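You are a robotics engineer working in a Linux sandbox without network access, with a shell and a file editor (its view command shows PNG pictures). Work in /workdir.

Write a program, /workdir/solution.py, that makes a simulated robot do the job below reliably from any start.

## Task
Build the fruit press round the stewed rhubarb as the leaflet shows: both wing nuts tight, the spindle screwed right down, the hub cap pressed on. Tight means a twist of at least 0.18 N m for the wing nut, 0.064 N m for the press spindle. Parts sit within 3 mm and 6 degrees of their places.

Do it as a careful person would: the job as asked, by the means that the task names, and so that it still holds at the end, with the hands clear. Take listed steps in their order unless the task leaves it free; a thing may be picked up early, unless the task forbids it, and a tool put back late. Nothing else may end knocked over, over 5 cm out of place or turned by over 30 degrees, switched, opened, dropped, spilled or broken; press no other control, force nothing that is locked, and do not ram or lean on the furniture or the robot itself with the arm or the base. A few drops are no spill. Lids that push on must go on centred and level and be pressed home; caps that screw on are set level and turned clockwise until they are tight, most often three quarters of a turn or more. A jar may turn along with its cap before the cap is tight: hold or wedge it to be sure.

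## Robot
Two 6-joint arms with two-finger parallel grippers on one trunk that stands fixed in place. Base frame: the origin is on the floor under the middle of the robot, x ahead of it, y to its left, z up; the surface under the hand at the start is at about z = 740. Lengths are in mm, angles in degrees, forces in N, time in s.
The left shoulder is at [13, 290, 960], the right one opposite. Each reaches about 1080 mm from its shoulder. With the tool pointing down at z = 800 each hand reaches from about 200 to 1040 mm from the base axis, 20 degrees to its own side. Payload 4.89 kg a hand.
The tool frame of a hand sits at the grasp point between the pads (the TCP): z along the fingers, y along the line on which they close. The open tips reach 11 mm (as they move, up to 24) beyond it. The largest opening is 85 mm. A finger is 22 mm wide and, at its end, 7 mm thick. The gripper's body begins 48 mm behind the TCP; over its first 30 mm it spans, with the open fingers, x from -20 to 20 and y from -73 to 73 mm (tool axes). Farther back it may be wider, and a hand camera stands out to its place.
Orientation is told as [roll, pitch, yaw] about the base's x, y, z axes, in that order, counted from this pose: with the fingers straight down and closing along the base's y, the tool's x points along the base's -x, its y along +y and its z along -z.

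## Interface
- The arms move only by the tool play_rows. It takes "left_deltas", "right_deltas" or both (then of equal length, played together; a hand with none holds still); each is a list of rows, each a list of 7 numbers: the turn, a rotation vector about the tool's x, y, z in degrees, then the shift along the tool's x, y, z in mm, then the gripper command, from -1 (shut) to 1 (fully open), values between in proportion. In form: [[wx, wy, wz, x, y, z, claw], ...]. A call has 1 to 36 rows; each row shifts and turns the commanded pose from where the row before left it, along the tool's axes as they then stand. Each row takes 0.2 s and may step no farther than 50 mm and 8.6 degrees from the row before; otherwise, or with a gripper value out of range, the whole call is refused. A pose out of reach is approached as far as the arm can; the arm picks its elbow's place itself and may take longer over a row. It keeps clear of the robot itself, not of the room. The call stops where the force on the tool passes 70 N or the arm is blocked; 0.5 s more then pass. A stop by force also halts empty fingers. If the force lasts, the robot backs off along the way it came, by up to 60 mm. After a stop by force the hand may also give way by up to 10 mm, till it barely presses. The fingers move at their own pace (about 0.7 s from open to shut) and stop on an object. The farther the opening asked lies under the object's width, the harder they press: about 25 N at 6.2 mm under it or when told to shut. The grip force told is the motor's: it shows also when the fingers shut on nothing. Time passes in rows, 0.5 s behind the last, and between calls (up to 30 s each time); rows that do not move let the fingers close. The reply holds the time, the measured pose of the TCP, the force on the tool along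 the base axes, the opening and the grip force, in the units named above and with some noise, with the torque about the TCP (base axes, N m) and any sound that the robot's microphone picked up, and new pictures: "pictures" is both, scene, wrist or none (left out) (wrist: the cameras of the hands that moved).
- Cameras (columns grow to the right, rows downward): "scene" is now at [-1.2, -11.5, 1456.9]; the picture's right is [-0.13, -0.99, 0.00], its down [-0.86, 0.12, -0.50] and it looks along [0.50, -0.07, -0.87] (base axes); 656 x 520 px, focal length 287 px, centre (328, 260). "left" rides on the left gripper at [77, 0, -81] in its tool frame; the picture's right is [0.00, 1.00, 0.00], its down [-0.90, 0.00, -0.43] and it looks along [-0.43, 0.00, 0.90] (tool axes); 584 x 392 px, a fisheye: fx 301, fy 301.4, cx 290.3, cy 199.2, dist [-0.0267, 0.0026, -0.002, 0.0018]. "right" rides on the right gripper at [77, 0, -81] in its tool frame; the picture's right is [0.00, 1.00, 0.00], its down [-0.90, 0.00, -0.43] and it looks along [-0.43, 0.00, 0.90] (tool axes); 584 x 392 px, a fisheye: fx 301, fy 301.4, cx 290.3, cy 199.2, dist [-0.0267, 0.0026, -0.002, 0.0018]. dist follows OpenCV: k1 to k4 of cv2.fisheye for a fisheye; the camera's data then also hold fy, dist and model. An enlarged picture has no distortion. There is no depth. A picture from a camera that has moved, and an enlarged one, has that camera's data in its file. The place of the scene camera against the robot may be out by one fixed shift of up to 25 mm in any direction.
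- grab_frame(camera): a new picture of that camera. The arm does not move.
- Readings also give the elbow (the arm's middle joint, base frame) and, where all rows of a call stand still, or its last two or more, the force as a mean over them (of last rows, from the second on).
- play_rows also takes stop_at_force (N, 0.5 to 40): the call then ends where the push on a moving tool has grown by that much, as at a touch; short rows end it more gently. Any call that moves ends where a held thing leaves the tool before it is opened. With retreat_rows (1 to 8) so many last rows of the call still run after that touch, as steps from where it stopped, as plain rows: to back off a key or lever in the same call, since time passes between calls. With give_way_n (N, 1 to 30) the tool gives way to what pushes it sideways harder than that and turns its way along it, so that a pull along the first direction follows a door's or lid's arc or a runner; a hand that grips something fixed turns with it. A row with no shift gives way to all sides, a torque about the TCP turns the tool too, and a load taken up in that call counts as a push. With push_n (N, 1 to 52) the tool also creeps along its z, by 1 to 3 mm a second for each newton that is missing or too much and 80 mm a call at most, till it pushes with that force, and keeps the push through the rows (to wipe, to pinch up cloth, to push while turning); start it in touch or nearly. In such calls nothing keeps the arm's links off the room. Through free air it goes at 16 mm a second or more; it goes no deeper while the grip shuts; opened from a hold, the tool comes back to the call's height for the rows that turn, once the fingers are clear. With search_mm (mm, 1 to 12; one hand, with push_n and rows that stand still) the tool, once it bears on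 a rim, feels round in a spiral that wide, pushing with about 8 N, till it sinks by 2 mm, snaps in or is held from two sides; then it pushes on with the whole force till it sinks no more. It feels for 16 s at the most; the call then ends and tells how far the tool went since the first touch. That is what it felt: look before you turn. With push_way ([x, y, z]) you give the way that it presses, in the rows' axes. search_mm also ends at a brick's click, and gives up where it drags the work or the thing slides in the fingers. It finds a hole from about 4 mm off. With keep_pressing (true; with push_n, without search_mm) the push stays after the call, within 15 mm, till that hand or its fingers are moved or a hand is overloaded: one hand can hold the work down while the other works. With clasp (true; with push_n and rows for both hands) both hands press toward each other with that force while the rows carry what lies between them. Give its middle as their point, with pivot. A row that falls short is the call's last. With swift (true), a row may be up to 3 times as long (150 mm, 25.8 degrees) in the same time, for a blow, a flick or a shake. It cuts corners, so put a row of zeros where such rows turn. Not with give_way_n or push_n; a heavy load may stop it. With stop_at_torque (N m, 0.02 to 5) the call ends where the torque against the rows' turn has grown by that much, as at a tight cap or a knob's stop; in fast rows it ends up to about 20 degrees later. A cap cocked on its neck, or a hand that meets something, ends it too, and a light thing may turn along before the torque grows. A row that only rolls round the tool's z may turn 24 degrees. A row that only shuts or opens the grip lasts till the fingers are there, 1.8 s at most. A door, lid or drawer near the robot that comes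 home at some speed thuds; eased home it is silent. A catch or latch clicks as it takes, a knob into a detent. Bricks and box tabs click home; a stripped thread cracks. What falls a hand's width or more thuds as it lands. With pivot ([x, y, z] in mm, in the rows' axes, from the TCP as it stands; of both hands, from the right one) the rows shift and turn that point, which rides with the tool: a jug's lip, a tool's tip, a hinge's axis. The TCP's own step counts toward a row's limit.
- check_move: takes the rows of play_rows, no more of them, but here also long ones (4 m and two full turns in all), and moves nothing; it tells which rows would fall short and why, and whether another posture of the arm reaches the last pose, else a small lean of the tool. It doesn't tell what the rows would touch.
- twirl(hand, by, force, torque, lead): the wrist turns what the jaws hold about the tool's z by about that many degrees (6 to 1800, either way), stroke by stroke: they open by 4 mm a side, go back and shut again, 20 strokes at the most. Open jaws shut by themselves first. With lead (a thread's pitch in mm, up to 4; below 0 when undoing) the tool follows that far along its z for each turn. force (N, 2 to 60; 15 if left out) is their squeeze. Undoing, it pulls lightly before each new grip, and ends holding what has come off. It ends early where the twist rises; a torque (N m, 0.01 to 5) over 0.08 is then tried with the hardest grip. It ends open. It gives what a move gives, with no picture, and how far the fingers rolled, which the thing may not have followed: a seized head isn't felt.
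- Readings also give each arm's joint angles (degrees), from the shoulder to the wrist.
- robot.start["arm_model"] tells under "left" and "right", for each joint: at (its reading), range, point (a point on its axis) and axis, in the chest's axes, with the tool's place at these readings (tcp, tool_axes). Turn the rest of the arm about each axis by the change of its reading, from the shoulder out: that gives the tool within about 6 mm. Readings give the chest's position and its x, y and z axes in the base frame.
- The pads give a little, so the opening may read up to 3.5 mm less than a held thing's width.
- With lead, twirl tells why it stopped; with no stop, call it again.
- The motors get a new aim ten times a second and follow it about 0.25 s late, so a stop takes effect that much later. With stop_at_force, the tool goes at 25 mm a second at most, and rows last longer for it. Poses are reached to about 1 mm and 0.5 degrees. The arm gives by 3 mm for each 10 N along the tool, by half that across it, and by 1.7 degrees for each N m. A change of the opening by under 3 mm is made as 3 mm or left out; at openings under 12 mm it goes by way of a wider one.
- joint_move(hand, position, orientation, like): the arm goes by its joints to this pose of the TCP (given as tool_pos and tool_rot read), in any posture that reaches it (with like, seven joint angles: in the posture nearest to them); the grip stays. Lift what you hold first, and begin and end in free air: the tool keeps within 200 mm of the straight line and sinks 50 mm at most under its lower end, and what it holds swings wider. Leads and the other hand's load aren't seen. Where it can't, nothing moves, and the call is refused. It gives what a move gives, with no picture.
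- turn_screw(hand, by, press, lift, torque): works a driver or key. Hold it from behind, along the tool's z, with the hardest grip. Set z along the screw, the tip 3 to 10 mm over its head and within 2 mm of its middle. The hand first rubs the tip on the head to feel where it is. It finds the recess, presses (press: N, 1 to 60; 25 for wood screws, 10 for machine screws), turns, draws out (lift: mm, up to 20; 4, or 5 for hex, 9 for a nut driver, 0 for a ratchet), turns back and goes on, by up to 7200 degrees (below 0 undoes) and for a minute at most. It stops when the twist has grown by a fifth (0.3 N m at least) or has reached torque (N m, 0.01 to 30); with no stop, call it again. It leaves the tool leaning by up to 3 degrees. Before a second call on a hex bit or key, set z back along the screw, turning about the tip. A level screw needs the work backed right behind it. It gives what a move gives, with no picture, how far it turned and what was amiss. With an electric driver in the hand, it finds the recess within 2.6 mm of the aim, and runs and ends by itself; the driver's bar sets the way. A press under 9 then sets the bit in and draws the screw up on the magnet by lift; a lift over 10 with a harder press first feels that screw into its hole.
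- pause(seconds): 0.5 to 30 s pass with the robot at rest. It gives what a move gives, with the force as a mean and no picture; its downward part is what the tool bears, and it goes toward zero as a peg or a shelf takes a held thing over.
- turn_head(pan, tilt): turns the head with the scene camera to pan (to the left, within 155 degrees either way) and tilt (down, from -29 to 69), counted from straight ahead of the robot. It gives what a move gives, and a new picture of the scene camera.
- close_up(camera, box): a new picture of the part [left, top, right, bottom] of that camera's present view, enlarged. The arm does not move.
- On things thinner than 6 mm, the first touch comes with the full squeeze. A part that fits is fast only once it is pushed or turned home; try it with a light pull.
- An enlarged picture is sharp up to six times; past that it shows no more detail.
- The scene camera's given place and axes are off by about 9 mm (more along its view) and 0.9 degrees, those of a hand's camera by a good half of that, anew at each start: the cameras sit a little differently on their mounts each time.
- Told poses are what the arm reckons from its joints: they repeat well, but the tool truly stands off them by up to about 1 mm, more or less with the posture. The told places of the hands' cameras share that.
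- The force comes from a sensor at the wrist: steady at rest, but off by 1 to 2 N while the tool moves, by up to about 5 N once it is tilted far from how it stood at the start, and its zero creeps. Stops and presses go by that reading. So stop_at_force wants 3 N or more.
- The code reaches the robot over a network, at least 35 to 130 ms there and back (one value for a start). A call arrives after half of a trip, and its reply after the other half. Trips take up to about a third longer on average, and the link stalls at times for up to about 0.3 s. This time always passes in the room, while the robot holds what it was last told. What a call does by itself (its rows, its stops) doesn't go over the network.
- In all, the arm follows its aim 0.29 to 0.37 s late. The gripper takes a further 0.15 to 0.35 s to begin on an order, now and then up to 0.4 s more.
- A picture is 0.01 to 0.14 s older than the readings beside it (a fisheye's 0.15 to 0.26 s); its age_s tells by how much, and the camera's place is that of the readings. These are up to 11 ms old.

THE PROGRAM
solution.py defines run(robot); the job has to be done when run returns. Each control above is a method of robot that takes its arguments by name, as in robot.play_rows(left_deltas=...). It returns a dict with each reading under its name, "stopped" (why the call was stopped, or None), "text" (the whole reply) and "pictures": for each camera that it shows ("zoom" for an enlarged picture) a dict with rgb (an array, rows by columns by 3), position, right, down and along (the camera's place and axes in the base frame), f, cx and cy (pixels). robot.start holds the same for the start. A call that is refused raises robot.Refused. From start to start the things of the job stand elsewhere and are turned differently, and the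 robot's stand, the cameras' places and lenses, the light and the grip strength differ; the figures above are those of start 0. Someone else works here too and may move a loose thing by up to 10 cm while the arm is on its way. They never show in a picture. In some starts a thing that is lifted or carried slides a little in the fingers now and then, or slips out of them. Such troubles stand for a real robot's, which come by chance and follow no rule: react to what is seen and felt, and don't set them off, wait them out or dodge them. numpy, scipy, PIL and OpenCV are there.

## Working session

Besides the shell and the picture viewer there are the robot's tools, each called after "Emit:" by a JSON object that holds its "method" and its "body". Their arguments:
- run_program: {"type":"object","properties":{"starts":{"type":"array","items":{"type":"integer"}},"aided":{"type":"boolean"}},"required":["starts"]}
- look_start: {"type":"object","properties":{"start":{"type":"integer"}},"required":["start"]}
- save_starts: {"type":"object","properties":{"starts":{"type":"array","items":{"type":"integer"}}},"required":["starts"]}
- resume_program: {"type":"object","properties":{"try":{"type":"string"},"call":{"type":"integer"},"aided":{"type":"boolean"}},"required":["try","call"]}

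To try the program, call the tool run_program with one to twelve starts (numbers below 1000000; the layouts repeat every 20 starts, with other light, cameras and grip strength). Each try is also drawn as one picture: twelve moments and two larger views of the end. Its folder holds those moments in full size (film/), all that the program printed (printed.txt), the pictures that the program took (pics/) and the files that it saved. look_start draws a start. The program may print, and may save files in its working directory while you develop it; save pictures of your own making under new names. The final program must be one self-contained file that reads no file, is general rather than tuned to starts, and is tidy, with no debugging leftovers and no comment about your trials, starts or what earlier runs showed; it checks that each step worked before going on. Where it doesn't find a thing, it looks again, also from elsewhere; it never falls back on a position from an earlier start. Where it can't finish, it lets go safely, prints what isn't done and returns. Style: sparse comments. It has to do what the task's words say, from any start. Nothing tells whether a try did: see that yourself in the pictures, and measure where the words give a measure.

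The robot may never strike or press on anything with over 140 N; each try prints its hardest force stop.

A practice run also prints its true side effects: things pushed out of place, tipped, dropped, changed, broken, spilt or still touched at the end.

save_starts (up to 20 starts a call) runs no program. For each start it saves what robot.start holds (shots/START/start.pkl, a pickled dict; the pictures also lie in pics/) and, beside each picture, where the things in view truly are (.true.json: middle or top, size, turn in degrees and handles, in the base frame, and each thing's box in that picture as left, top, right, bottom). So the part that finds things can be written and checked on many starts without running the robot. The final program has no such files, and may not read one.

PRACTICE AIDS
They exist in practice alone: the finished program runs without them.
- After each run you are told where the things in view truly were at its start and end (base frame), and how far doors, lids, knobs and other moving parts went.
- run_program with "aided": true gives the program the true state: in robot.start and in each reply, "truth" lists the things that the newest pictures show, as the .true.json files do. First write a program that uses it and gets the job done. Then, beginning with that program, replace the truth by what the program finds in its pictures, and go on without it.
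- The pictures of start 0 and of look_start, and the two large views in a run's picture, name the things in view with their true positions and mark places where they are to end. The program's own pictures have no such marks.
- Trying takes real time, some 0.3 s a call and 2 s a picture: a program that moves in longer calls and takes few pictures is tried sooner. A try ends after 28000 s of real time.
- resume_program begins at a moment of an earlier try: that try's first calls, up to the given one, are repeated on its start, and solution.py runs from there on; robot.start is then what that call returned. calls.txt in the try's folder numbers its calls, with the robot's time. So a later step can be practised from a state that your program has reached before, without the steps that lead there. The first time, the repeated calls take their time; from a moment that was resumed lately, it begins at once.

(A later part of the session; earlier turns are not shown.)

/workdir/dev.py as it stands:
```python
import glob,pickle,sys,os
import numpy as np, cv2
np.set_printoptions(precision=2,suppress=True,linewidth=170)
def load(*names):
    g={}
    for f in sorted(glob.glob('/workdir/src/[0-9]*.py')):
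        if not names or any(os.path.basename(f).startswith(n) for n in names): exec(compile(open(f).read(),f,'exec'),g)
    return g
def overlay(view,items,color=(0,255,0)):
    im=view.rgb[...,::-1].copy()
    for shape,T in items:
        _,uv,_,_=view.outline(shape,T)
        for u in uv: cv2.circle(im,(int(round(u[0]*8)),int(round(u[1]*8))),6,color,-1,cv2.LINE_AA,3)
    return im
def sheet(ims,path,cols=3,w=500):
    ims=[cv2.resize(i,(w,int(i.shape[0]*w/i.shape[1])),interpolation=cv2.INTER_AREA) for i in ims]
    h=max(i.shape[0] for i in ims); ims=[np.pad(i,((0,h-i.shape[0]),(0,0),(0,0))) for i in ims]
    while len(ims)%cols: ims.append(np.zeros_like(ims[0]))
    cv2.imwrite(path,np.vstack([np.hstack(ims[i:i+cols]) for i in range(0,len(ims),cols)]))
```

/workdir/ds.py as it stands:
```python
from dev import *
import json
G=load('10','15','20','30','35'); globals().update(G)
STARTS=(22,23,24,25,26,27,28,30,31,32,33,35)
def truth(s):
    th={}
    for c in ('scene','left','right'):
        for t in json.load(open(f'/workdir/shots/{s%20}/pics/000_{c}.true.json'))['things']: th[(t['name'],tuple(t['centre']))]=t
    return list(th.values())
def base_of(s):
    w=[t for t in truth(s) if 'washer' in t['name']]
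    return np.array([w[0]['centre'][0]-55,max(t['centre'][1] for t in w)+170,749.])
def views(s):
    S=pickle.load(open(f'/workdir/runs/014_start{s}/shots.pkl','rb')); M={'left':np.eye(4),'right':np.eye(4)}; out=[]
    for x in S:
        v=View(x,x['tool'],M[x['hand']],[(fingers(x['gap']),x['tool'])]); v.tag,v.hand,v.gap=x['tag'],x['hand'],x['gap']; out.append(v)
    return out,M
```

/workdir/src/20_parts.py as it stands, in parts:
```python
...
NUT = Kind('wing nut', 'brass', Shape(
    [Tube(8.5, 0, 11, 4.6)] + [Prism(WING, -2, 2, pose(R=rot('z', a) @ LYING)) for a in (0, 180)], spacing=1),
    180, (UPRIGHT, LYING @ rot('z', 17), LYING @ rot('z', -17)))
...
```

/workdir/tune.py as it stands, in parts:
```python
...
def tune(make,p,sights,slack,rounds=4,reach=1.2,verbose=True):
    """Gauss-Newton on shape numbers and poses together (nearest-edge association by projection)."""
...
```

View /workdir/pics/a.png

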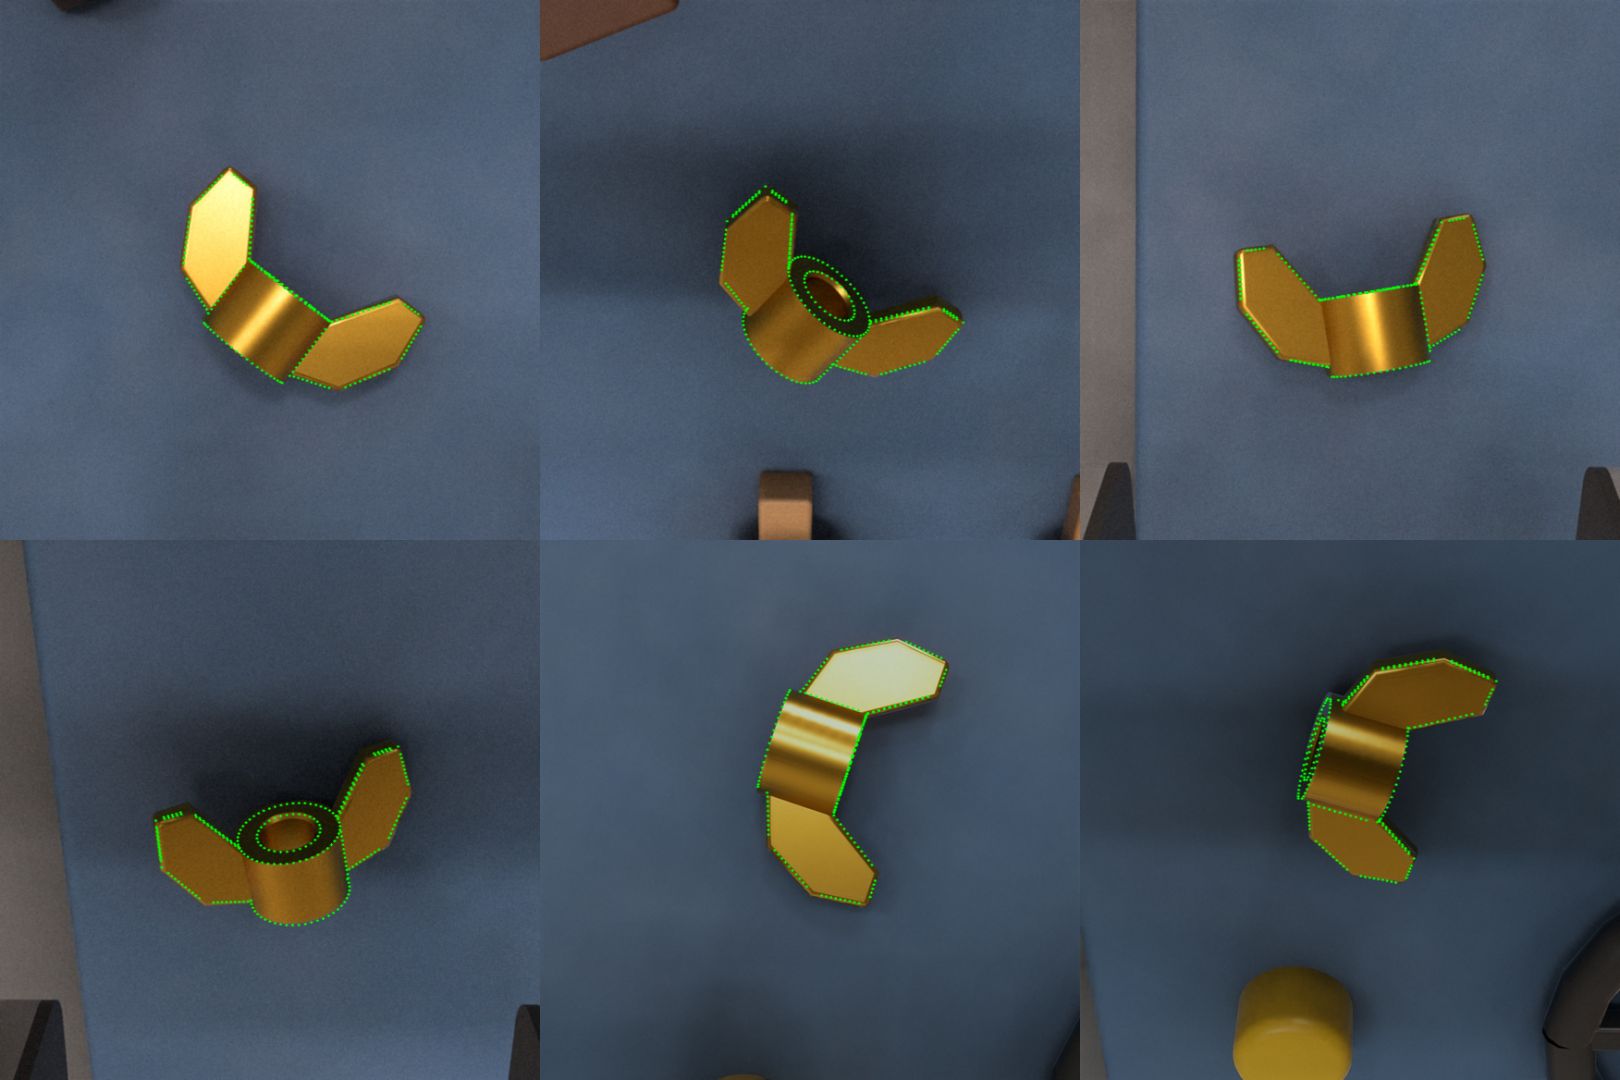

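```bash
cd /workdir
sed -i 's/^WING = .*/WING = [(7.5, 1.3), (15.4, 4.1), (20.8, 13.1), (20, 21.6), (14.6, 21.7), (7.5, 11.4)]/; s/Tube(8.5, 0, 11, 4.6)\] + \[Prism(WING, -2, 2/Tube(8.25, 0, 12.2, 5)] + [Prism(WING, -1.6, 1.6/' src/20_parts.py
python3 - <<'E'
import sys; sys.path.insert(0,'/workdir')
from ds import *
ims=[]
for s in (24,27,31):
    V,M=views(s)
    ims+=[v.rgb[...,::-1] for v in V if v.tag=='survey']
sheet(ims,'pics/a.png',4,480)
sheet([cv2.imread(f'shots/{s}/pics/000_scene.png') for s in range(20)],'pics/b.png',5,380)
E
```

```text
(no output)
```

View /workdir/pics/a.png

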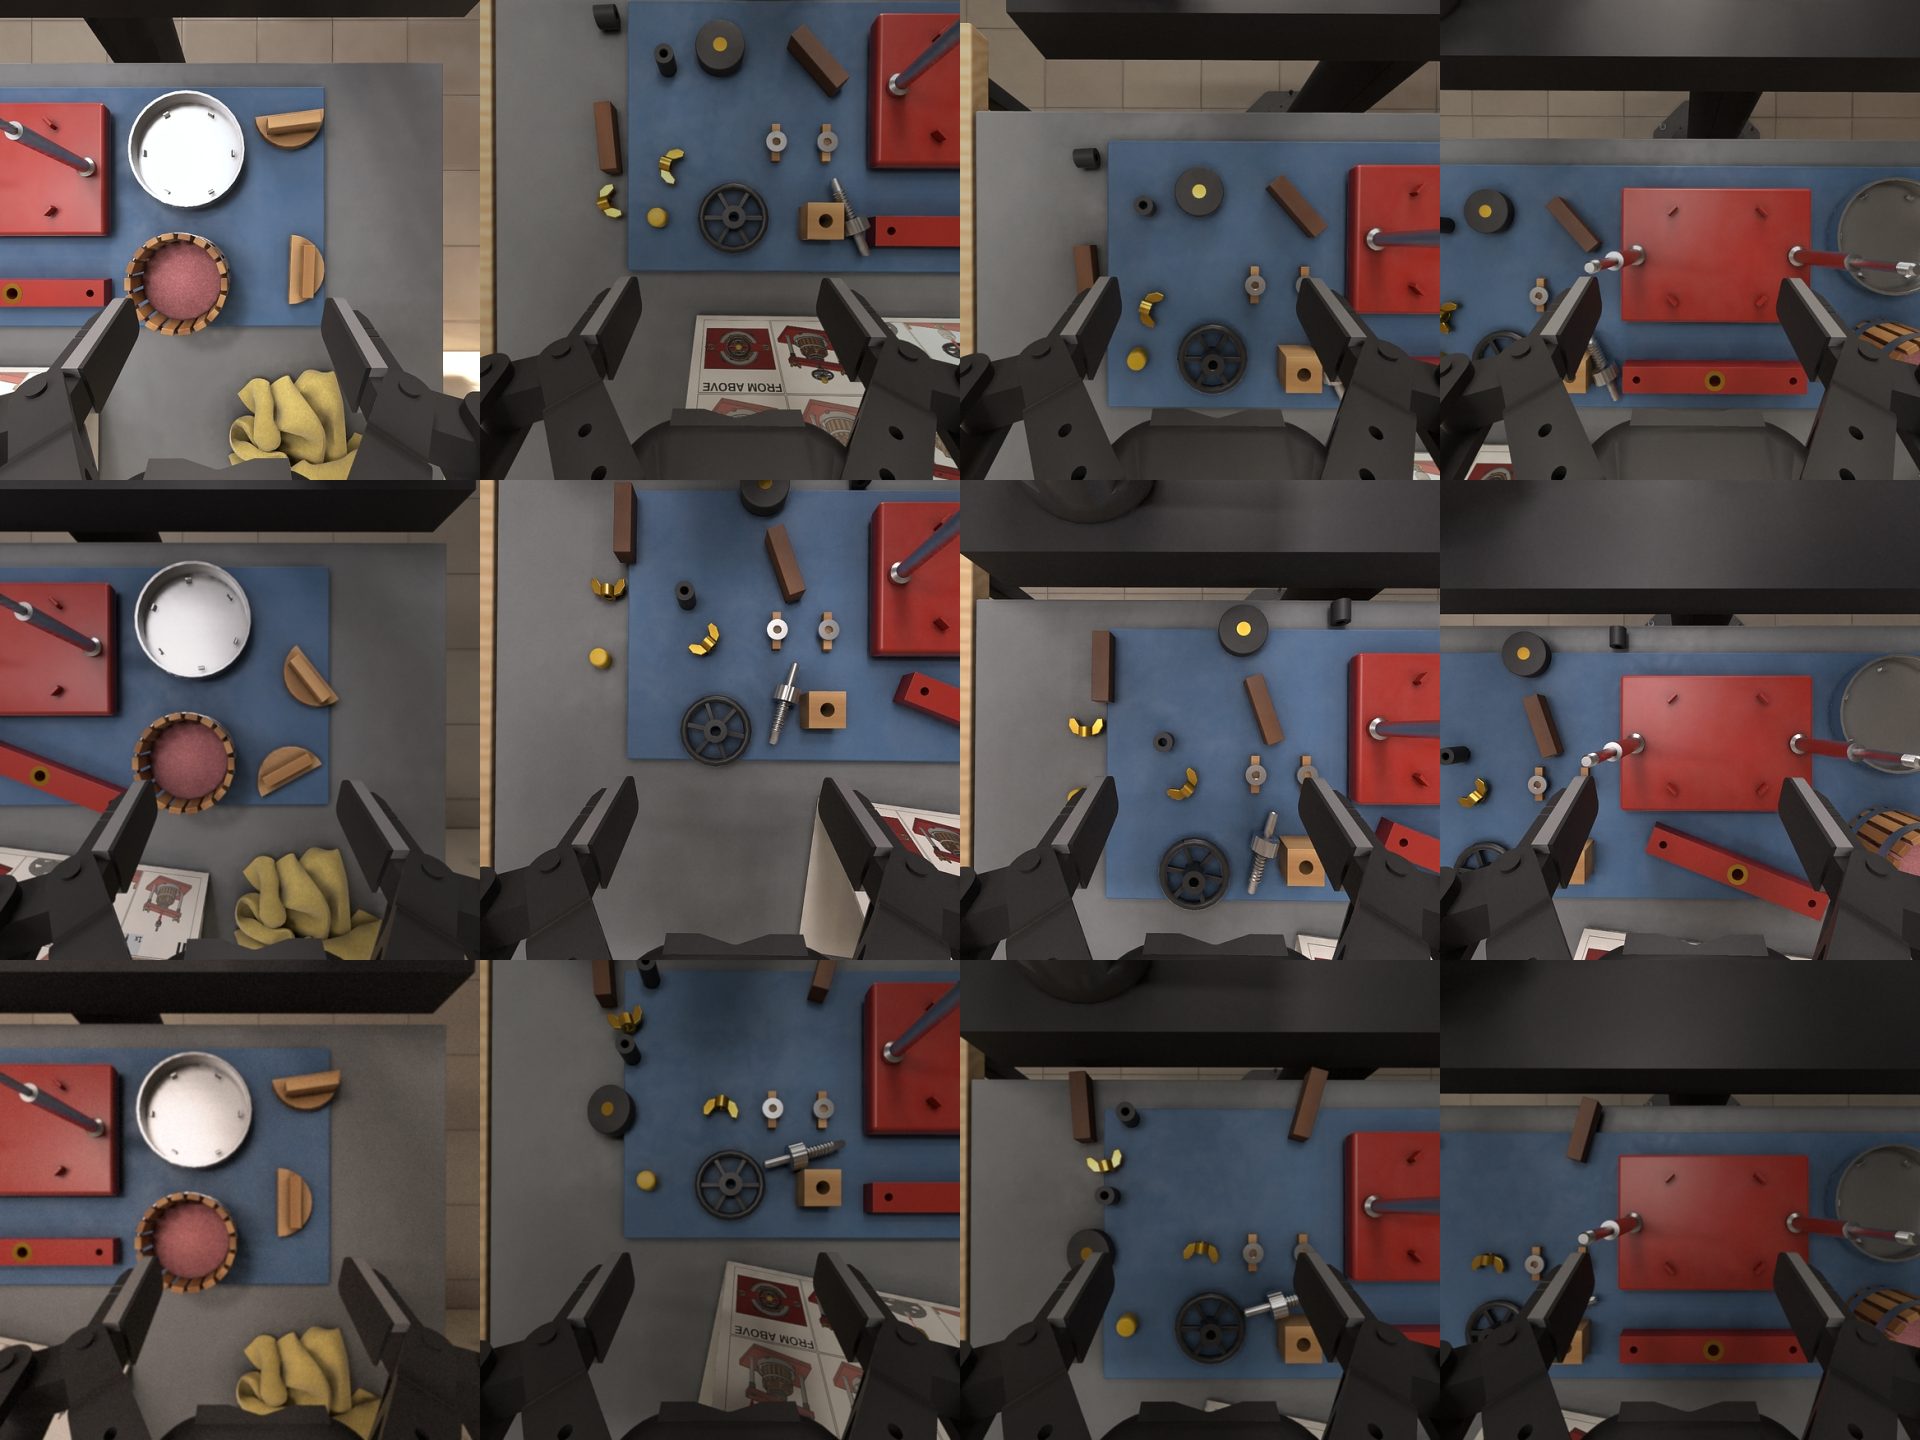

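View /workdir/pics/b.png

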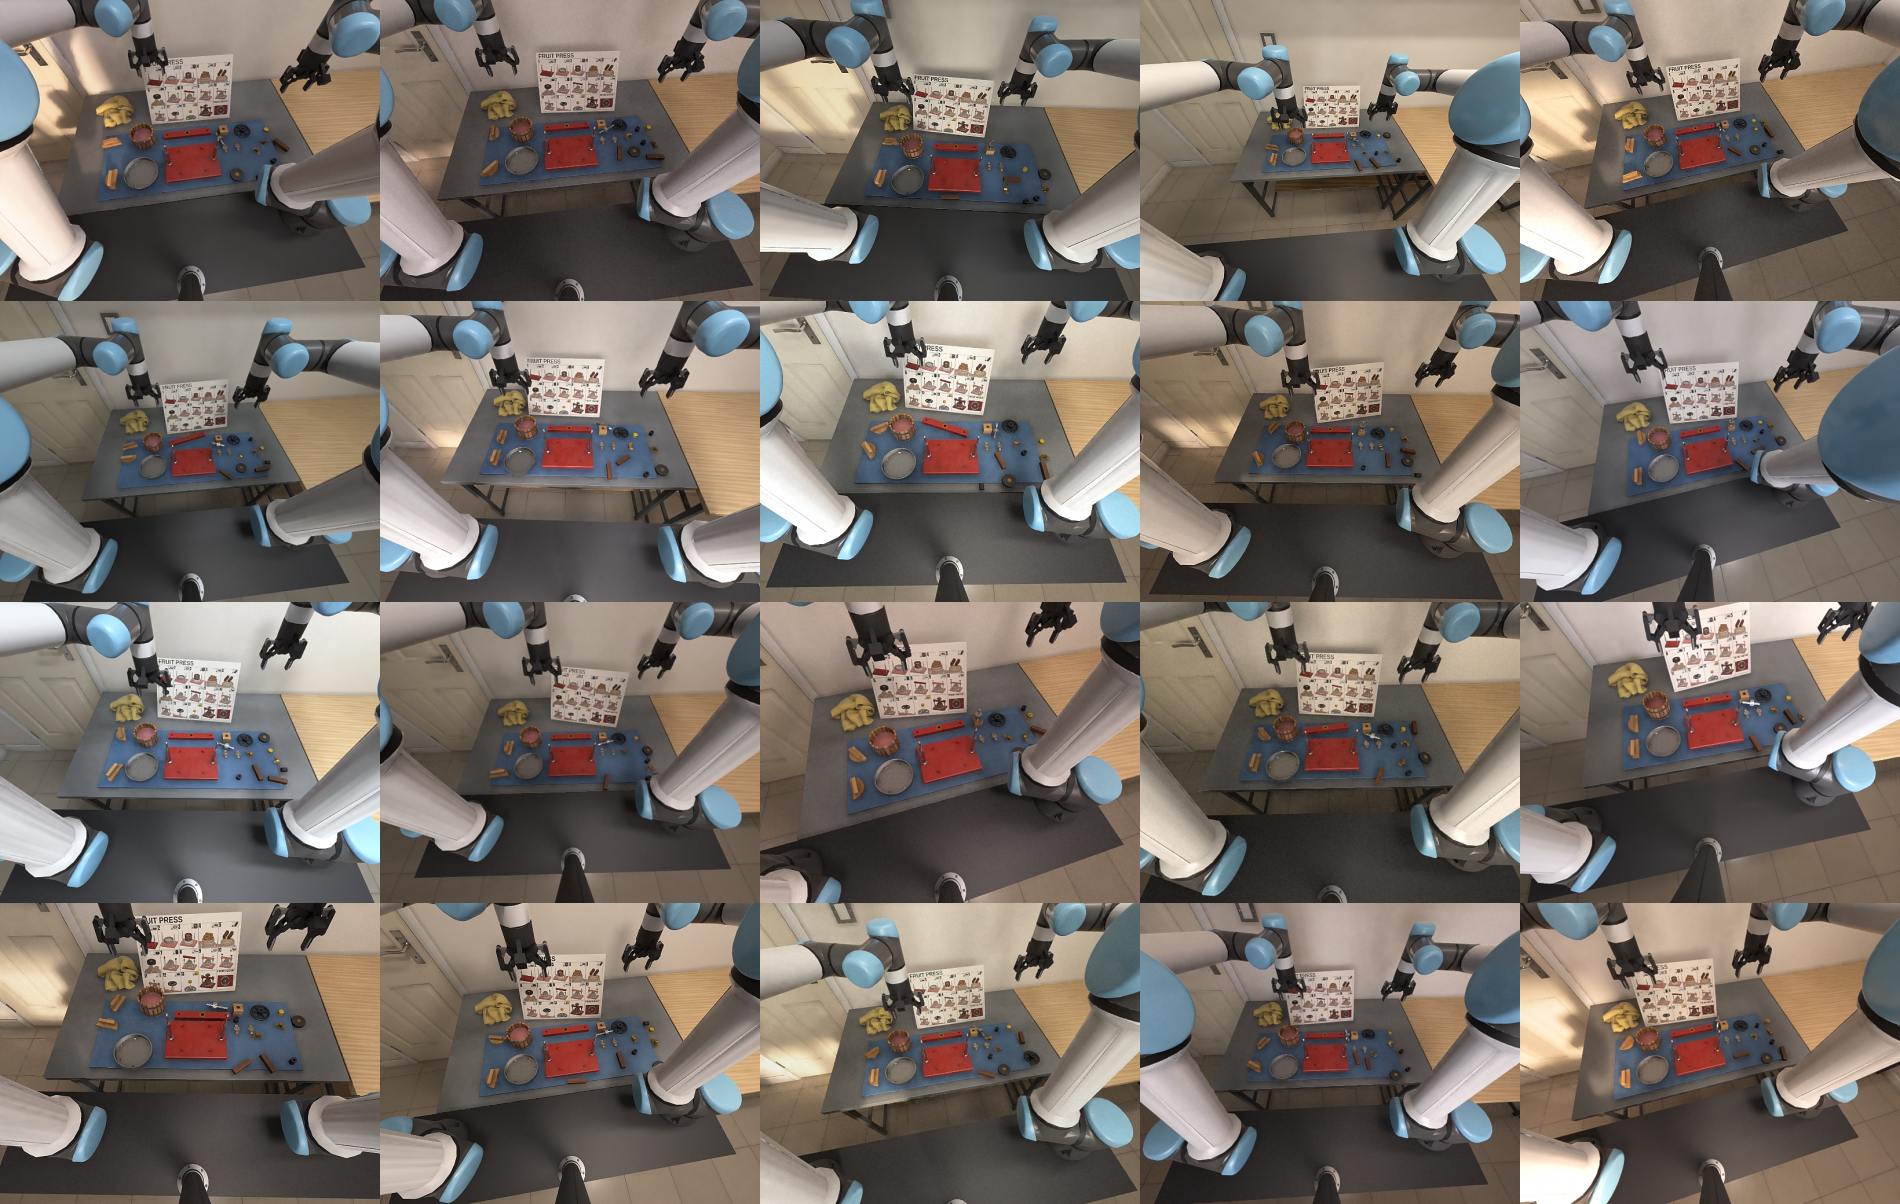

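```bash
cd /workdir && cat x4.py; echo ------; cut -c1-230 runs/012_start1/log.txt | tail -45; echo -----; cat x3.py | tail -30;  cut -c1-230 runs/011_start1/log.txt | tail -25
```

```text
def run(robot):
    global SCENE
    SCENE=robot.grab_frame(camera='scene')['pictures']['scene']
    R=XArm(robot,'right')
    B=np.array([440.,-60,749])
    def fix(T):
        R.aim=R.tool.copy(); R.go(T,settle=2,tag='fix')
    def do(name,P,Q,G,w,up=12,op=16,z=990):
        R.over(shifted(P@G,(0,0,25)),opening=w+op,z=min(z,R.aim[2,3]),settle=2); R.aim=R.tool.copy()
        R.go(P@G,tag='at '+name,step=15)
        R.grip(0)
        R.over(shifted(Q@G,(0,0,up)),z=z,tag='over',settle=2); fix(shifted(Q@G,(0,0,up-3)))
        R.rel((0,0,-up-3),stop_at_force=15,tag='down',step=5)
        R.grip(w+8); R.rel((0,0,60),tag='up',settle=1)
    R.over(tool_at((600,-60,900),90),z=1000,opening=70)
    for z in (900,870,840,815):
        R.go(tool_at((600,-60,z),90),settle=2,tag='hover')
        t=truth(robot,'right','beam',(600,-60))
    do('beam',flat(*t['centre'][:2],749,t['yaw']+180),flat(440,-60,898.5,90),tool_at((0,0,4+23),0),34,up=42)
    do('washer',flat(495,-290,757,0),flat(440,40,918.5,0),tool_at((0,0,-1.5+24),0),24,up=20)
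    do('washer',flat(495,-230,757,0),flat(440,-160,918.5,0),tool_at((0,0,-1.5+24),0),24,up=20)
    scene(robot,B+(0,0,150),270)
    t=dict(centre=[505,-364,757],yaw=-44)
    N=pose(t['centre'],rot('z',t['yaw'])@rot('x',90))@pose((0,0,-11))
    tip=apply(N,(0,0,20)); tip[2]=749+11*np.sin(np.radians(8))
    T=tool_at(tip,t['yaw']+90,-8)@pose((0,0,-tips(42)))
    R.over(shifted(T,(0,0,30)),opening=50,settle=2); fix(shifted(T,(0,0,6)))
    R.rel((0,0,-12),stop_at_force=3,step=3,tag='touch')
    R.grip(0); R.rel((0,0,50),settle=3,tag='lifted'); R.held(70)
    grip=inv(T)@N
    P=tool_at((0,0,0),-45,64); low=apply(P@grip,[(0,8.5,0),(0,-8.5,0)])
    P=shifted(P,np.r_[np.array([430,-320])-low.mean(0)[:2],749-low[:,2].min()])
    R.over(shifted(P,(0,0,10)),z=850,tag='over',settle=2)
    R.rel((0,0,-14),stop_at_force=4,tag='down',step=4); R.held(70)
    R.grip(56); R.go(R.aim@pose((0,0,-40)),shifted(R.aim@pose((0,0,-40)),(0,0,60)),tool_at((430,-320,870),-45,20),settle=3)
    t=truth(robot,'right','nut',(430,-320))
    if t['tilt']: return
    y=wrap(t['yaw']+90,180)
    T=tool_at((*t['centre'][:2],749+8+tips(42)),y)
    R.go(shifted(T,(0,0,25)),opening=54,settle=2); fix(T); R.grip(0)
    T=tool_at((440,-160,930.5+8+tips(42)),90)
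    R.over(shifted(T,(0,0,12)),z=1000,tag='over',settle=2); fix(shifted(T,(0,0,6)))
    R.rel((0,0,-20),stop_at_force=6,tag='down',step=3); R.held(70)
    for k in range(4):
        R.rows([[0,0,15,0,0,0,-1]]*3,push_n=5,stop_at_torque=0.15); R.show('turn')
    R.held(70)
------
truth {'name': 'cross beam', 'centre': [600.0, -60.0, 759.0], 'size': [236.0, 34.0, 20.0], 'yaw': -90.0, 'tilt': 0, 'foot_top_z': [749.0, 769.0]}
hover      163.8 [601.0, -60.3, 870.6] [0.0, 0.3, 89.7] err [ 1.  -0.3  0.6] F [-0.2, -0.4, 0.0] T [0.04, -0.02, 0.03] gap 70.1 0.0  
truth {'name': 'cross beam', 'centre': [600.0, -60.0, 759.0], 'size': [236.0, 34.0, 20.0], 'yaw': -90.0, 'tilt': 0, 'foot_top_z': [749.0, 769.0]}
hover      165.2 [600.6, -60.6, 840.3] [0.0, 0.3, 89.7] err [ 0.6 -0.6  0.3] F [-0.1, -0.3, 0.5] T [0.03, -0.01, 0.02] gap 70.1 0.2  
truth {'name': 'cross beam', 'centre': [600.0, -60.0, 759.0], 'size': [236.0, 34.0, 20.0], 'yaw': -90.0, 'tilt': 0, 'foot_top_z': [749.0, 769.0]}
hover      166.6 [600.7, -60.9, 815.1] [0.0, 0.3, 89.7] err [ 0.7 -0.9  0.1] F [-0.2, -0.2, 0.4] T [0.04, -0.04, 0.02] gap 70.1 0.1  
truth {'name': 'cross beam', 'centre': [626.0, -11.0, 759.0], 'size': [236.0, 34.0, 20.0], 'yaw': -91.0, 'tilt': 0, 'foot_top_z': [749.0, 769.0]}
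at beam    170.2 [626.5, -10.9, 776.2] [-0.1, -0.2, 89.2] err [0.5 0.1 0.2] F [-0.1, 0.1, 0.5] T [-0.03, -0.02, 0.01] gap 49.9 0.1  
grip       171.7 [626.5, -10.9, 776.3] [-0.1, -0.2, 89.2] err [0.5 0.1 0.3] F [-1.0, 0.1, 0.8] T [-0.02, -0.08, -0.01] gap 33.9 24.8  
over       175.1 [439.6, -61.0, 967.3] [0.1, -0.3, 90.0] err [-0.4 -1.  -0.2] F [-0.2, 0.4, -4.0] T [-0.06, -0.05, 0.02] gap 33.9 24.9  
fix        176.4 [440.8, -59.9, 965.0] [0.1, 0.2, 90.0] err [0.8 0.1 0.5] F [-0.5, -0.2, -3.8] T [0.03, -0.08, 0.03] gap 33.9 25.1  
down       179.1 [441.4, -59.7, 926.1] [0.1, 0.2, 90.0] err [1.4 0.3 6.6] F [-0.3, -0.3, -1.9] T [0.1, -0.08, -0.02] gap 33.9 24.8 STOP 
grip       180.4 [441.4, -59.7, 926.1] [0.1, 0.2, 90.0] err [1.4 0.3 0. ] F [-0.5, -0.2, 0.6] T [0.02, -0.09, 0.03] gap 41.9 0.0  
up         181.7 [441.3, -59.4, 985.9] [0.1, 0.1, 90.0] err [ 1.3  0.6 -0.2] F [-0.3, -0.1, -0.1] T [0.02, -0.05, -0.02] gap 41.9 0.1  
at washer  187.4 [494.8, -290.1, 779.7] [-0.1, -0.2, 0.0] err [-0.2 -0.1  0.2] F [0.0, -0.1, 0.0] T [0.01, -0.02, 0.02] gap 41.6 0.1  
grip       189.5 [494.8, -290.2, 779.7] [-0.1, -0.2, 0.0] err [-0.2 -0.2  0.2] F [-0.2, -0.1, 0.5] T [0.02, -0.03, 0.03] gap 24.0 24.7  
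over       193.2 [438.6, 40.3, 959.9] [0.0, -0.3, 0.0] err [-1.4  0.3 -1.1] F [0.4, -0.2, 0.4] T [0.04, 0.04, 0.02] gap 24.0 24.8  
fix        194.5 [440.6, 40.2, 958.2] [0.1, 0.2, 0.0] err [0.6 0.2 0.2] F [-0.1, 0.7, 0.0] T [-0.1, -0.03, 0.01] gap 24.0 25.1  
down       196.4 [440.1, 40.0, 943.6] [0.0, 0.2, 0.0] err [0.1 0.  8.6] F [-0.3, 0.1, 1.3] T [0.0, -0.07, 0.02] gap 24.0 24.8 STOP 
grip       197.7 [440.1, 40.0, 943.6] [0.0, 0.2, 0.0] err [0.1 0.  0. ] F [-0.3, 0.1, 0.1] T [-0.01, -0.06, 0.02] gap 32.0 0.1  
up         199.0 [440.0, 40.0, 1003.4] [0.1, 0.2, 0.0] err [ 0.   0.  -0.2] F [-0.3, 0.0, -0.3] T [-0.01, -0.05, 0.0] gap 32.0 0.1  
at washer  204.0 [495.0, -230.0, 779.5] [-0.1, -0.2, 0.0] err [0. 0. 0.] F [-0.3, 0.0, 0.2] T [0.0, -0.05, 0.02] gap 40.0 0.1  
grip       205.3 [495.0, -230.0, 779.6] [-0.1, -0.2, 0.0] err [0.  0.  0.1] F [0.0, -0.3, 0.1] T [0.05, -0.01, 0.03] gap 24.0 24.9  
over       208.1 [439.5, -160.4, 961.1] [0.0, -0.3, 0.0] err [-0.5 -0.4  0.1] F [0.2, -0.4, 0.4] T [0.06, 0.01, 0.02] gap 24.0 24.5  
fix        209.4 [439.6, -159.5, 957.9] [-0.1, -0.2, 0.0] err [-0.4  0.5 -0.1] F [-0.3, -0.5, 0.2] T [0.06, -0.05, 0.03] gap 24.0 25.1  
down       211.2 [439.5, -159.4, 943.5] [-0.1, -0.2, 0.0] err [-0.5  0.6  8.5] F [0.2, 0.0, 1.6] T [-0.01, 0.0, 0.02] gap 24.0 24.7 STOP 
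grip       212.5 [439.4, -159.4, 943.4] [-0.1, -0.2, 0.0] err [-0.6  0.6 -0.1] F [0.0, 0.0, 0.2] T [-0.01, 0.0, 0.02] gap 32.0 0.1  
up         213.8 [439.2, -159.5, 1003.6] [-0.1, -0.2, 0.0] err [-0.8  0.5  0.1] F [-0.2, 0.0, -0.5] T [-0.01, -0.03, 0.0] gap 32.0 0.0  
fix        219.1 [496.1, -372.2, 779.3] [-0.2, -8.0, 45.9] err [-0.5  0.5  0.6] F [0.2, -0.3, 0.0] T [0.04, 0.02, 0.03] gap 49.9 0.0  
touch      220.6 [496.3, -372.3, 771.9] [-0.1, -8.0, 45.9] err [-0.3  0.4  5.2] F [0.2, -0.5, 1.0] T [0.03, 0.02, 0.03] gap 49.9 0.1 STOP 
grip       221.8 [496.0, -372.4, 774.8] [-0.1, -7.9, 45.9] err [-0.6  0.3  2.9] F [-0.4, -1.0, 0.3] T [0.09, -0.02, 0.02] gap 4.0 20.8 STOP ['stops so far: 1, the hardest at 70 N', 'stopped in row 1 (right hand): the force on the 
lifted     223.6 [496.0, -372.2, 824.3] [-0.1, -7.9, 45.9] err [-0.6  0.5  2.4] F [0.4, -0.6, -0.8] T [0.09, 0.06, 0.02] gap 4.0 21.1  ['stops so far: 1, the hardest at 70 N']
over       228.2 [435.3, -324.7, 791.4] [0.3, 63.8, -44.8] err [-0.2  0.8  2.9] F [-1.0, -0.7, 0.4] T [-0.11, -0.04, -0.21] gap 4.0 21.5  ['stops so far: 1, the hardest at 70 N']
down       229.4 [435.1, -324.7, 786.3] [0.3, 63.8, -44.8] err [-0.4  0.8 11.8] F [-0.6, -0.9, 0.2] T [-0.07, -0.02, -0.19] gap 4.0 21.3 STOP ['stops so far: 1, the hardest at 70 N']
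grip       231.0 [435.0, -324.7, 786.3] [0.3, 63.9, -44.8] err [-0.5  0.8  0. ] F [-0.9, -0.7, 0.5] T [-0.08, -0.03, -0.2] gap 56.3 0.0  ['stops so far: 1, the hardest at 70 N']
truth {'name': 'wing nut', 'centre': [434.0, -324.0, 760.0], 'size': [42.0, 17.0, 22.0], 'yaw': -45.0, 'tilt': 0, 'foot_top_z': [749.0, 771.0]}
fix        239.0 [434.1, -324.0, 779.4] [-0.1, -0.1, 44.9] err [0.1 0.  0. ] F [-0.3, -0.1, -0.2] T [0.01, -0.04, 0.02] gap 53.6 0.0  ['stops so far: 1, the hardest at 70 N']
grip       240.3 [434.1, -324.1, 779.5] [-0.1, -0.1, 44.9] err [ 0.1 -0.1  0.1] F [-0.4, -0.1, 0.0] T [0.01, -0.06, 0.01] gap 41.9 24.3  ['stops so far: 1, the hardest at 70 N']
over       243.8 [439.5, -160.1, 972.7] [-0.2, 0.2, 89.9] err [-0.5 -0.1 -0.2] F [-0.5, 0.1, -0.1] T [-0.01, -0.08, 0.02] gap 41.9 24.9  ['stops so far: 1, the hardest at 70 N']
fix        245.2 [440.0, -160.4, 967.1] [-0.1, -0.2, 90.2] err [ 0.  -0.4  0.2] F [0.2, 0.0, -0.1] T [0.01, 0.02, 0.01] gap 41.9 24.9  ['stops so far: 1, the hardest at 70 N']
down       246.7 [440.4, -160.4, 960.4] [-0.1, -0.2, 90.2] err [ 0.4 -0.4 13.5] F [-0.3, 0.0, 0.0] T [-0.03, -0.01, 0.01] gap 41.9 24.3 STOP ['stops so far: 1, the hardest at 70 N']
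turn       248.1 [440.2, -160.3, 960.1] [0.0, -0.3, 45.1] err [ 0.2 -0.3 -0.3] F [-1.4, 0.1, 4.7] T [-0.09, 0.03, 0.05] gap 41.9 24.7  ['stops so far: 1, the hardest at 70 N']
turn       249.4 [440.0, -160.0, 959.9] [0.1, -0.1, 0.2] err [ 0.   0.  -0.5] F [-0.7, -0.2, 3.1] T [0.01, -0.01, 0.03] gap 41.9 24.1  ['stops so far: 1, the hardest at 70 N']
turn       250.7 [440.4, -159.7, 959.9] [0.3, 0.2, -44.7] err [ 0.4  0.3 -0.5] F [-1.0, 2.9, 5.5] T [0.03, -0.03, 0.05] gap 41.9 25.2  ['stops so far: 1, the hardest at 70 N']
turn       252.0 [440.6, -159.6, 959.6] [0.1, 0.5, -89.8] err [ 0.6  0.4 -0.8] F [-0.9, 2.5, 5.0] T [0.04, -0.02, 0.04] gap 41.9 24.7  ['stops so far: 1, the hardest at 70 N']
-----
        if R.tool[2,3]>(Q@G)[2,3]+5:
            R.go(R.aim,push_n=10,search_mm=4,tag='search',settle=1)
            R.go(shifted(R.aim,(0,0,(Q@G)[2,3]-6-R.aim[2,3])),stop_at_force=15,tag='down',step=5)
        R.grip(w+8); R.rel((0,0,60),tag='up',settle=3)
    R.over(tool_at((600,-60,900),60),z=1020,opening=60)
    t=truth(robot,'right','beam',(600,-60))
    do('beam',flat(*t['centre'][:2],749,t['yaw']+180),flat(440,-60,898.5,90),tool_at((0,0,4+23),0),34,up=42)
    do('washer',flat(495,-290,757,0),flat(440,40,918.5,0),tool_at((0,0,-1.5+24),0),24,up=20)
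    do('washer',flat(495,-230,757,0),flat(440,-160,918.5,0),tool_at((0,0,-1.5+24),0),24,up=20)
    scene(robot,B+(0,0,150),270)
    # lying nut
    R.over(tool_at((505,-364,870),46,10),opening=56)
    t=truth(robot,'right','nut',(505,-364)); R.zoom((505,-364,757),70)
    N=pose(t['centre'],rot('z',t['yaw'])@rot('x',90))@pose((0,0,-11))
    tip=apply(N,(0,0,20)); tip[2]=749+0.8+11*np.sin(np.radians(12))
    T=tool_at(tip,t['yaw']+90,-12)@pose((0,0,-tips(42)))
    R.go(T@pose((0,0,-30)),T,tag='at nut'); R.grip(0); R.rel((0,0,50),settle=3); R.held(70)
    grip=inv(T)@N
    P=tool_at((0,0,0),-45,64); low=apply(P@grip,[(0,8.5,0),(0,-8.5,0)])
    P=shifted(P,np.r_[np.array([430,-320])-low.mean(0)[:2],749-low[:,2].min()])
    log('put',solve_arm('right',P[None])[0],tilt_of(P@grip))
    R.over(shifted(P,(0,0,10)),z=850,tag='over',settle=2)
    R.rel((0,0,-14),stop_at_force=4,tag='down',step=4); R.held(70); scene(robot,(430,-320,760),150)
    R.grip(56); R.go(R.aim@pose((0,0,-40)),shifted(R.aim@pose((0,0,-40)),(0,0,60)),tool_at((430,-320,870),-45,20),settle=3)
    t=truth(robot,'right','nut',(430,-320)); R.zoom((430,-320,757),70)
    if t['tilt']: return
    y=wrap(t['yaw']+90,180)
    R.over(tool_at((*t['centre'][:2],749+8+tips(42)),y),z=850,opening=54,tag='at nut'); R.grip(0)
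    R.over(tool_at((440,-160,930.5+8+tips(42)+8),90),z=1020,tag='over',settle=3); R.held(70)
    R.rel((0,0,-20),stop_at_force=6,tag='down',step=3); R.held(70)
grip       182.3 [495.3, -289.3, 777.9] [0.6, 0.1, -0.1] err [ 0.3  0.7 -1.6] F [-0.6, 0.1, 0.0] T [-0.04, -0.1, 0.02] gap 24.0 24.9  
over       186.6 [440.6, 38.4, 981.1] [2.0, -0.3, 0.1] err [ 0.6 -1.6 20.1] F [-4.9, -10.2, 41.5] T [0.45, 0.22, 0.12] gap 24.0 25.2  
down       188.0 [441.8, 39.0, 981.7] [2.5, -0.5, 0.2] err [ 1.8 -1.  46.7] F [-0.2, -1.6, 5.2] T [0.06, -0.01, 0.02] gap 24.0 24.5 STOP 
search     204.9 [445.4, 36.5, 980.9] [2.8, -0.5, 0.8] err [ 5.4 -3.5 -0.8] F [0.4, -0.7, 5.2] T [0.1, 0.03, 0.0] gap 24.0 24.5  ['the right tool went since the first touch: [3.5, -2.3, -0.9]']
down       206.2 [445.5, 36.5, 980.9] [2.9, -0.6, 0.8] err [ 0.1  0.  45.9] F [-0.7, -1.0, 2.5] T [-0.03, -0.03, 0.02] gap 24.0 24.8 STOP 
grip       207.5 [445.5, 35.9, 981.3] [2.4, -0.5, 1.3] err [ 0.1 -0.6  0.4] F [-0.4, -1.6, 1.7] T [0.02, -0.05, 0.01] gap 31.7 0.0  
up         209.2 [445.4, 36.6, 1040.9] [2.4, -0.5, 1.3] err [0.  0.1 0. ] F [0.2, -0.4, -0.6] T [0.05, 0.03, -0.02] gap 31.7 0.0  
at washer  212.9 [495.2, -231.2, 780.6] [-0.2, 0.3, 0.2] err [ 0.2 -1.2  1.1] F [-0.6, -0.5, 0.1] T [0.06, -0.09, 0.02] gap 39.7 0.1  
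grip       214.2 [495.3, -231.1, 780.5] [-0.2, 0.3, 0.2] err [ 0.3 -1.1  1. ] F [-0.1, -0.1, 0.0] T [0.0, -0.04, 0.01] gap 24.0 25.3  
over       217.5 [441.1, -160.5, 961.7] [-0.2, 0.3, 0.2] err [ 1.1 -0.5  0.7] F [-0.2, -0.1, 0.0] T [0.01, -0.03, 0.01] gap 24.0 25.1  
down       219.7 [441.6, -159.6, 940.5] [0.0, 0.1, 0.2] err [1.6 0.4 5.5] F [-1.4, 2.0, 12.3] T [0.01, -0.02, 0.03] gap 23.7 24.5  
grip       221.4 [441.5, -159.6, 940.5] [0.0, 0.1, 0.2] err [1.5 0.4 5.5] F [-0.1, -0.2, 0.4] T [0.0, 0.0, 0.04] gap 32.8 0.0  
up         223.1 [441.3, -160.8, 995.5] [0.0, 0.1, 0.2] err [ 1.3 -0.8  0.5] F [-0.1, -0.1, -0.6] T [0.01, -0.02, 0.0] gap 32.8 0.1  
truth {'name': 'wing nut', 'centre': [505.0, -364.0, 757.0], 'size': [42.0, 17.0, 22.0], 'yaw': -44.0, 'tilt': 90, 'foot_top_z': [743.0, 771.0]}
at nut     228.0 [496.3, -374.7, 775.9] [0.0, -11.4, 46.4] err [ 0.8 -0.9  1.9] F [-0.3, -0.9, 0.0] T [0.13, -0.03, 0.02] gap 56.8 0.0  
grip       230.2 [496.5, -375.4, 778.7] [0.4, -11.9, 46.3] err [ 1.  -1.6  4.7] F [-1.5, -1.0, 7.5] T [0.25, 0.19, 0.06] gap 28.0 24.7  
put [[-21.1  36.8 109.8  84.6  68.6  11. ]] 13.999999999999973
over       236.5 [437.9, -328.7, 790.7] [-0.7, 64.0, -45.3] err [ 0.5 -1.3  1.6] F [-0.4, -1.1, 0.0] T [-0.03, 0.02, -0.16] gap 28.0 24.6  
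down       238.0 [438.3, -328.8, 780.8] [-0.7, 64.0, -45.3] err [ 0.9 -1.4  5.7] F [-0.8, -1.0, 0.3] T [-0.07, -0.02, -0.23] gap 27.5 24.3 STOP 
grip       239.5 [438.4, -328.8, 781.0] [-0.7, 64.0, -45.3] err [ 1.  -1.4  0.2] F [-1.0, -1.1, 0.9] T [-0.09, -0.05, -0.25] gap 56.3 0.0  
truth {'name': 'wing nut', 'centre': [436.0, -315.0, 760.0], 'size': [42.0, 17.0, 22.0], 'yaw': -86.0, 'tilt': 0, 'foot_top_z': [749.0, 771.0]}
at nut     245.7 [436.5, -315.9, 779.9] [-0.2, 0.3, 4.2] err [ 0.5 -0.9  0.5] F [-0.1, 0.1, 0.1] T [-0.01, 0.0, 0.01] gap 53.6 0.1  
grip       247.7 [436.5, -315.9, 780.0] [-0.2, 0.3, 4.2] err [ 0.5 -0.9  0.6] F [-0.1, -0.3, 0.2] T [0.05, 0.0, 0.03] gap 41.9 25.2  
over       252.8 [440.7, -160.8, 968.9] [0.1, 0.0, 90.4] err [ 0.7 -0.8  0. ] F [-0.5, 0.3, 0.1] T [-0.05, -0.08, 0.03] gap 41.9 24.6  
down       254.5 [440.8, -160.4, 960.9] [0.1, 0.0, 90.4] err [ 0.8 -0.4 12. ] F [-0.1, 0.0, 0.3] T [0.02, -0.07, 0.03] gap 41.9 25.1 STOP 
```

```bash
cd /workdir && cat x1.py | head -70; cat t_s.py t_cap.py | head -70; ls runs/00[2345]_start0/pics
```

```text
def run(robot):
    global SCENE
    SCENE=robot.grab_frame(camera='scene')['pictures']['scene']
    L,R=XArm(robot,'left'),XArm(robot,'right')
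    B=np.array([440.,-60,749])
    # pan by its near rim
    L.over(tool_at((415-72.6,165,749+7+24),90),opening=30,tag='at pan')
    L.grip(0); L.rel((0,0,60),tag='lifted',settle=4); L.held(250); scene(robot,(415,165,820),300)
    L.over(tool_at(B+(-72.6,0,22+7+24+25),90),z=1010,tag='over')
    L.rel((0,0,-32),stop_at_force=6,tag='down',step=5,resync=False)
    L.aim=L.tool.copy()
    L.grip(20); L.rel((0,0,100),tag='up',settle=3); scene(robot,B+(0,0,40),300)
    # basket by its near wall
    L.over(tool_at((580-51.8,165,749+50+24),90),opening=30,tag='at basket')
    for o in (3,0.5,0): L.grip(o)
    L.rel((0,0,60),tag='lifted',settle=4); L.held(250); scene(robot,(580,165,840),300)
    L.over(tool_at(B+(-51.8,0,25.4+50+24+35),90),z=1030,tag='over')
    L.rel((0,0,-42),stop_at_force=6,tag='down',step=5,resync=False)
    L.aim=L.tool.copy()
    L.grip(20); L.rel((0,0,100),tag='up',settle=3); scene(robot,B+(0,0,60),300)
    # boards
    for (x,y,yaw),goal in (((388,302,137),-90),((603,314,-177),90)):
        P=flat(x,y,749,yaw)@pose((0,-24,0))
        Q=flat(B[0],B[1],B[2]+25.4+43,goal)
        G=tool_at((0,20,15+24),0 if goal<0 else 180,20)
        log(yaw_of(P@G),yaw_of(Q@G))
        L.over(P@G,opening=35,tag='at board')
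        for o in (12,9,5,0.5,0): L.grip(o)
        L.rel((0,0,60),tag='lifted',settle=4); L.held(150)
        L.over(shifted(Q@G,(0,0,45)),z=1030,tag='over'); L.held(200)
        L.rel((0,0,-52),stop_at_force=6,tag='down',step=5,resync=False)
        L.aim=L.tool.copy()
        L.grip(24); L.rel((0,0,100),tag='up',settle=3); scene(robot,B+(0,0,80),250)
    L.over(tool_at((450,400,1050)))
from dev import *
ims=[]
for s in (22,23,24,25,26,27,28,30,31,32,33,35):
    S=pickle.load(open(f'runs/014_start{s}/shots.pkl','rb'))
    sv=[x for x in S if x['tag']=='survey']
    ims.append(sv[2]['rgb'][...,::-1].copy())
sheet(ims,'pics/a.png',4,400)
S=pickle.load(open(f'runs/014_start27/shots.pkl','rb'))
sheet([x['rgb'][...,::-1].copy() for x in S[:12]],'pics/b.png',4,400)
from dev import *
for s in range(20):
    st=pickle.load(open(f'shots/{s}/start.pkl','rb'))
    out=[]
    for c in ('scene','right'):
        p=st['pictures'][c]; hsv=cv2.cvtColor(p['rgb'],cv2.COLOR_RGB2HSV).astype(int)
        m=((hsv[...,0]>=17)&(hsv[...,0]<=32)&(hsv[...,1]>170)&(hsv[...,2]>90)).astype(np.uint8)
        n,lab,stt,cen=cv2.connectedComponentsWithStats(m)
        for i in range(1,n):
            if stt[i,4]<(25 if c=='scene' else 150): continue
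            u=(cen[i]+.5-[p['cx'],p['cy']])/p['f']
            if c!='scene': r=np.linalg.norm(u); u=u/r*np.tan(r*(1+0.0267*r*r))
            d=np.array(p['along'])+u[0]*np.array(p['right'])+u[1]*np.array(p['down']); P=p['position']+d*(758-p['position'][2])/d[2]
            if P[1]<100 and P[1]>-650 and P[0]<900: out.append((c,P[:2].round(),stt[i,4]))
    print(s,out)
runs/002_start0/pics:
000_left.json
000_left.png
000_right.json
000_right.png
000_scene.json
000_scene.png
001_zoom.json
001_zoom.png
002_zoom.json
002_zoom.png
003_zoom.json
003_zoom.png
004_zoom.json
004_zoom.png
005_zoom.json
005_zoom.png
006_zoom.json
006_zoom.png
007_zoom.json
007_zoom.png
008_zoom.json
008_zoom.png

runs/003_start0/pics:
000_left.json
000_left.png
000_right.json
000_right.png
000_scene.json
000_scene.png
002_zoom.json
002_zoom.png
003_zoom.json
003_zoom.png
004_zoom.json
004_zoom.png
005_zoom.json
005_zoom.png
006_zoom.json
006_zoom.png
007_zoom.json
007_zoom.png
008_zoom.json
008_zoom.png
009_zoom.json
009_zoom.png
010_zoom.json
010_zoom.png
011_zoom.json
011_zoom.png
012_zoom.json
012_zoom.png
013_zoom.json
013_zoom.png
014_zoom.json
014_zoom.png
015_zoom.json
015_zoom.png
016_zoom.json
016_zoom.png

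runs/004_start0/pics:
000_left.json
000_left.png
000_right.json
000_right.png
000_scene.json
000_scene.png

runs/005_start0/pics:
000_left.json
000_left.png
000_right.json
000_right.png
000_scene.json
000_scene.png
005_right.json
005_right.png
006_zoom.json
006_zoom.png
008_right.json
008_right.png
009_zoom.json
009_zoom.png
011_right.json
011_right.png
012_zoom.json
012_zoom.png
015_right.json
015_right.png
016_zoom.json
016_zoom.png
018_right.json
018_right.png
019_zoom.json
019_zoom.png
021_right.json
021_right.png
022_zoom.json
022_zoom.png
025_right.json
025_right.png
026_zoom.json
026_zoom.png
```

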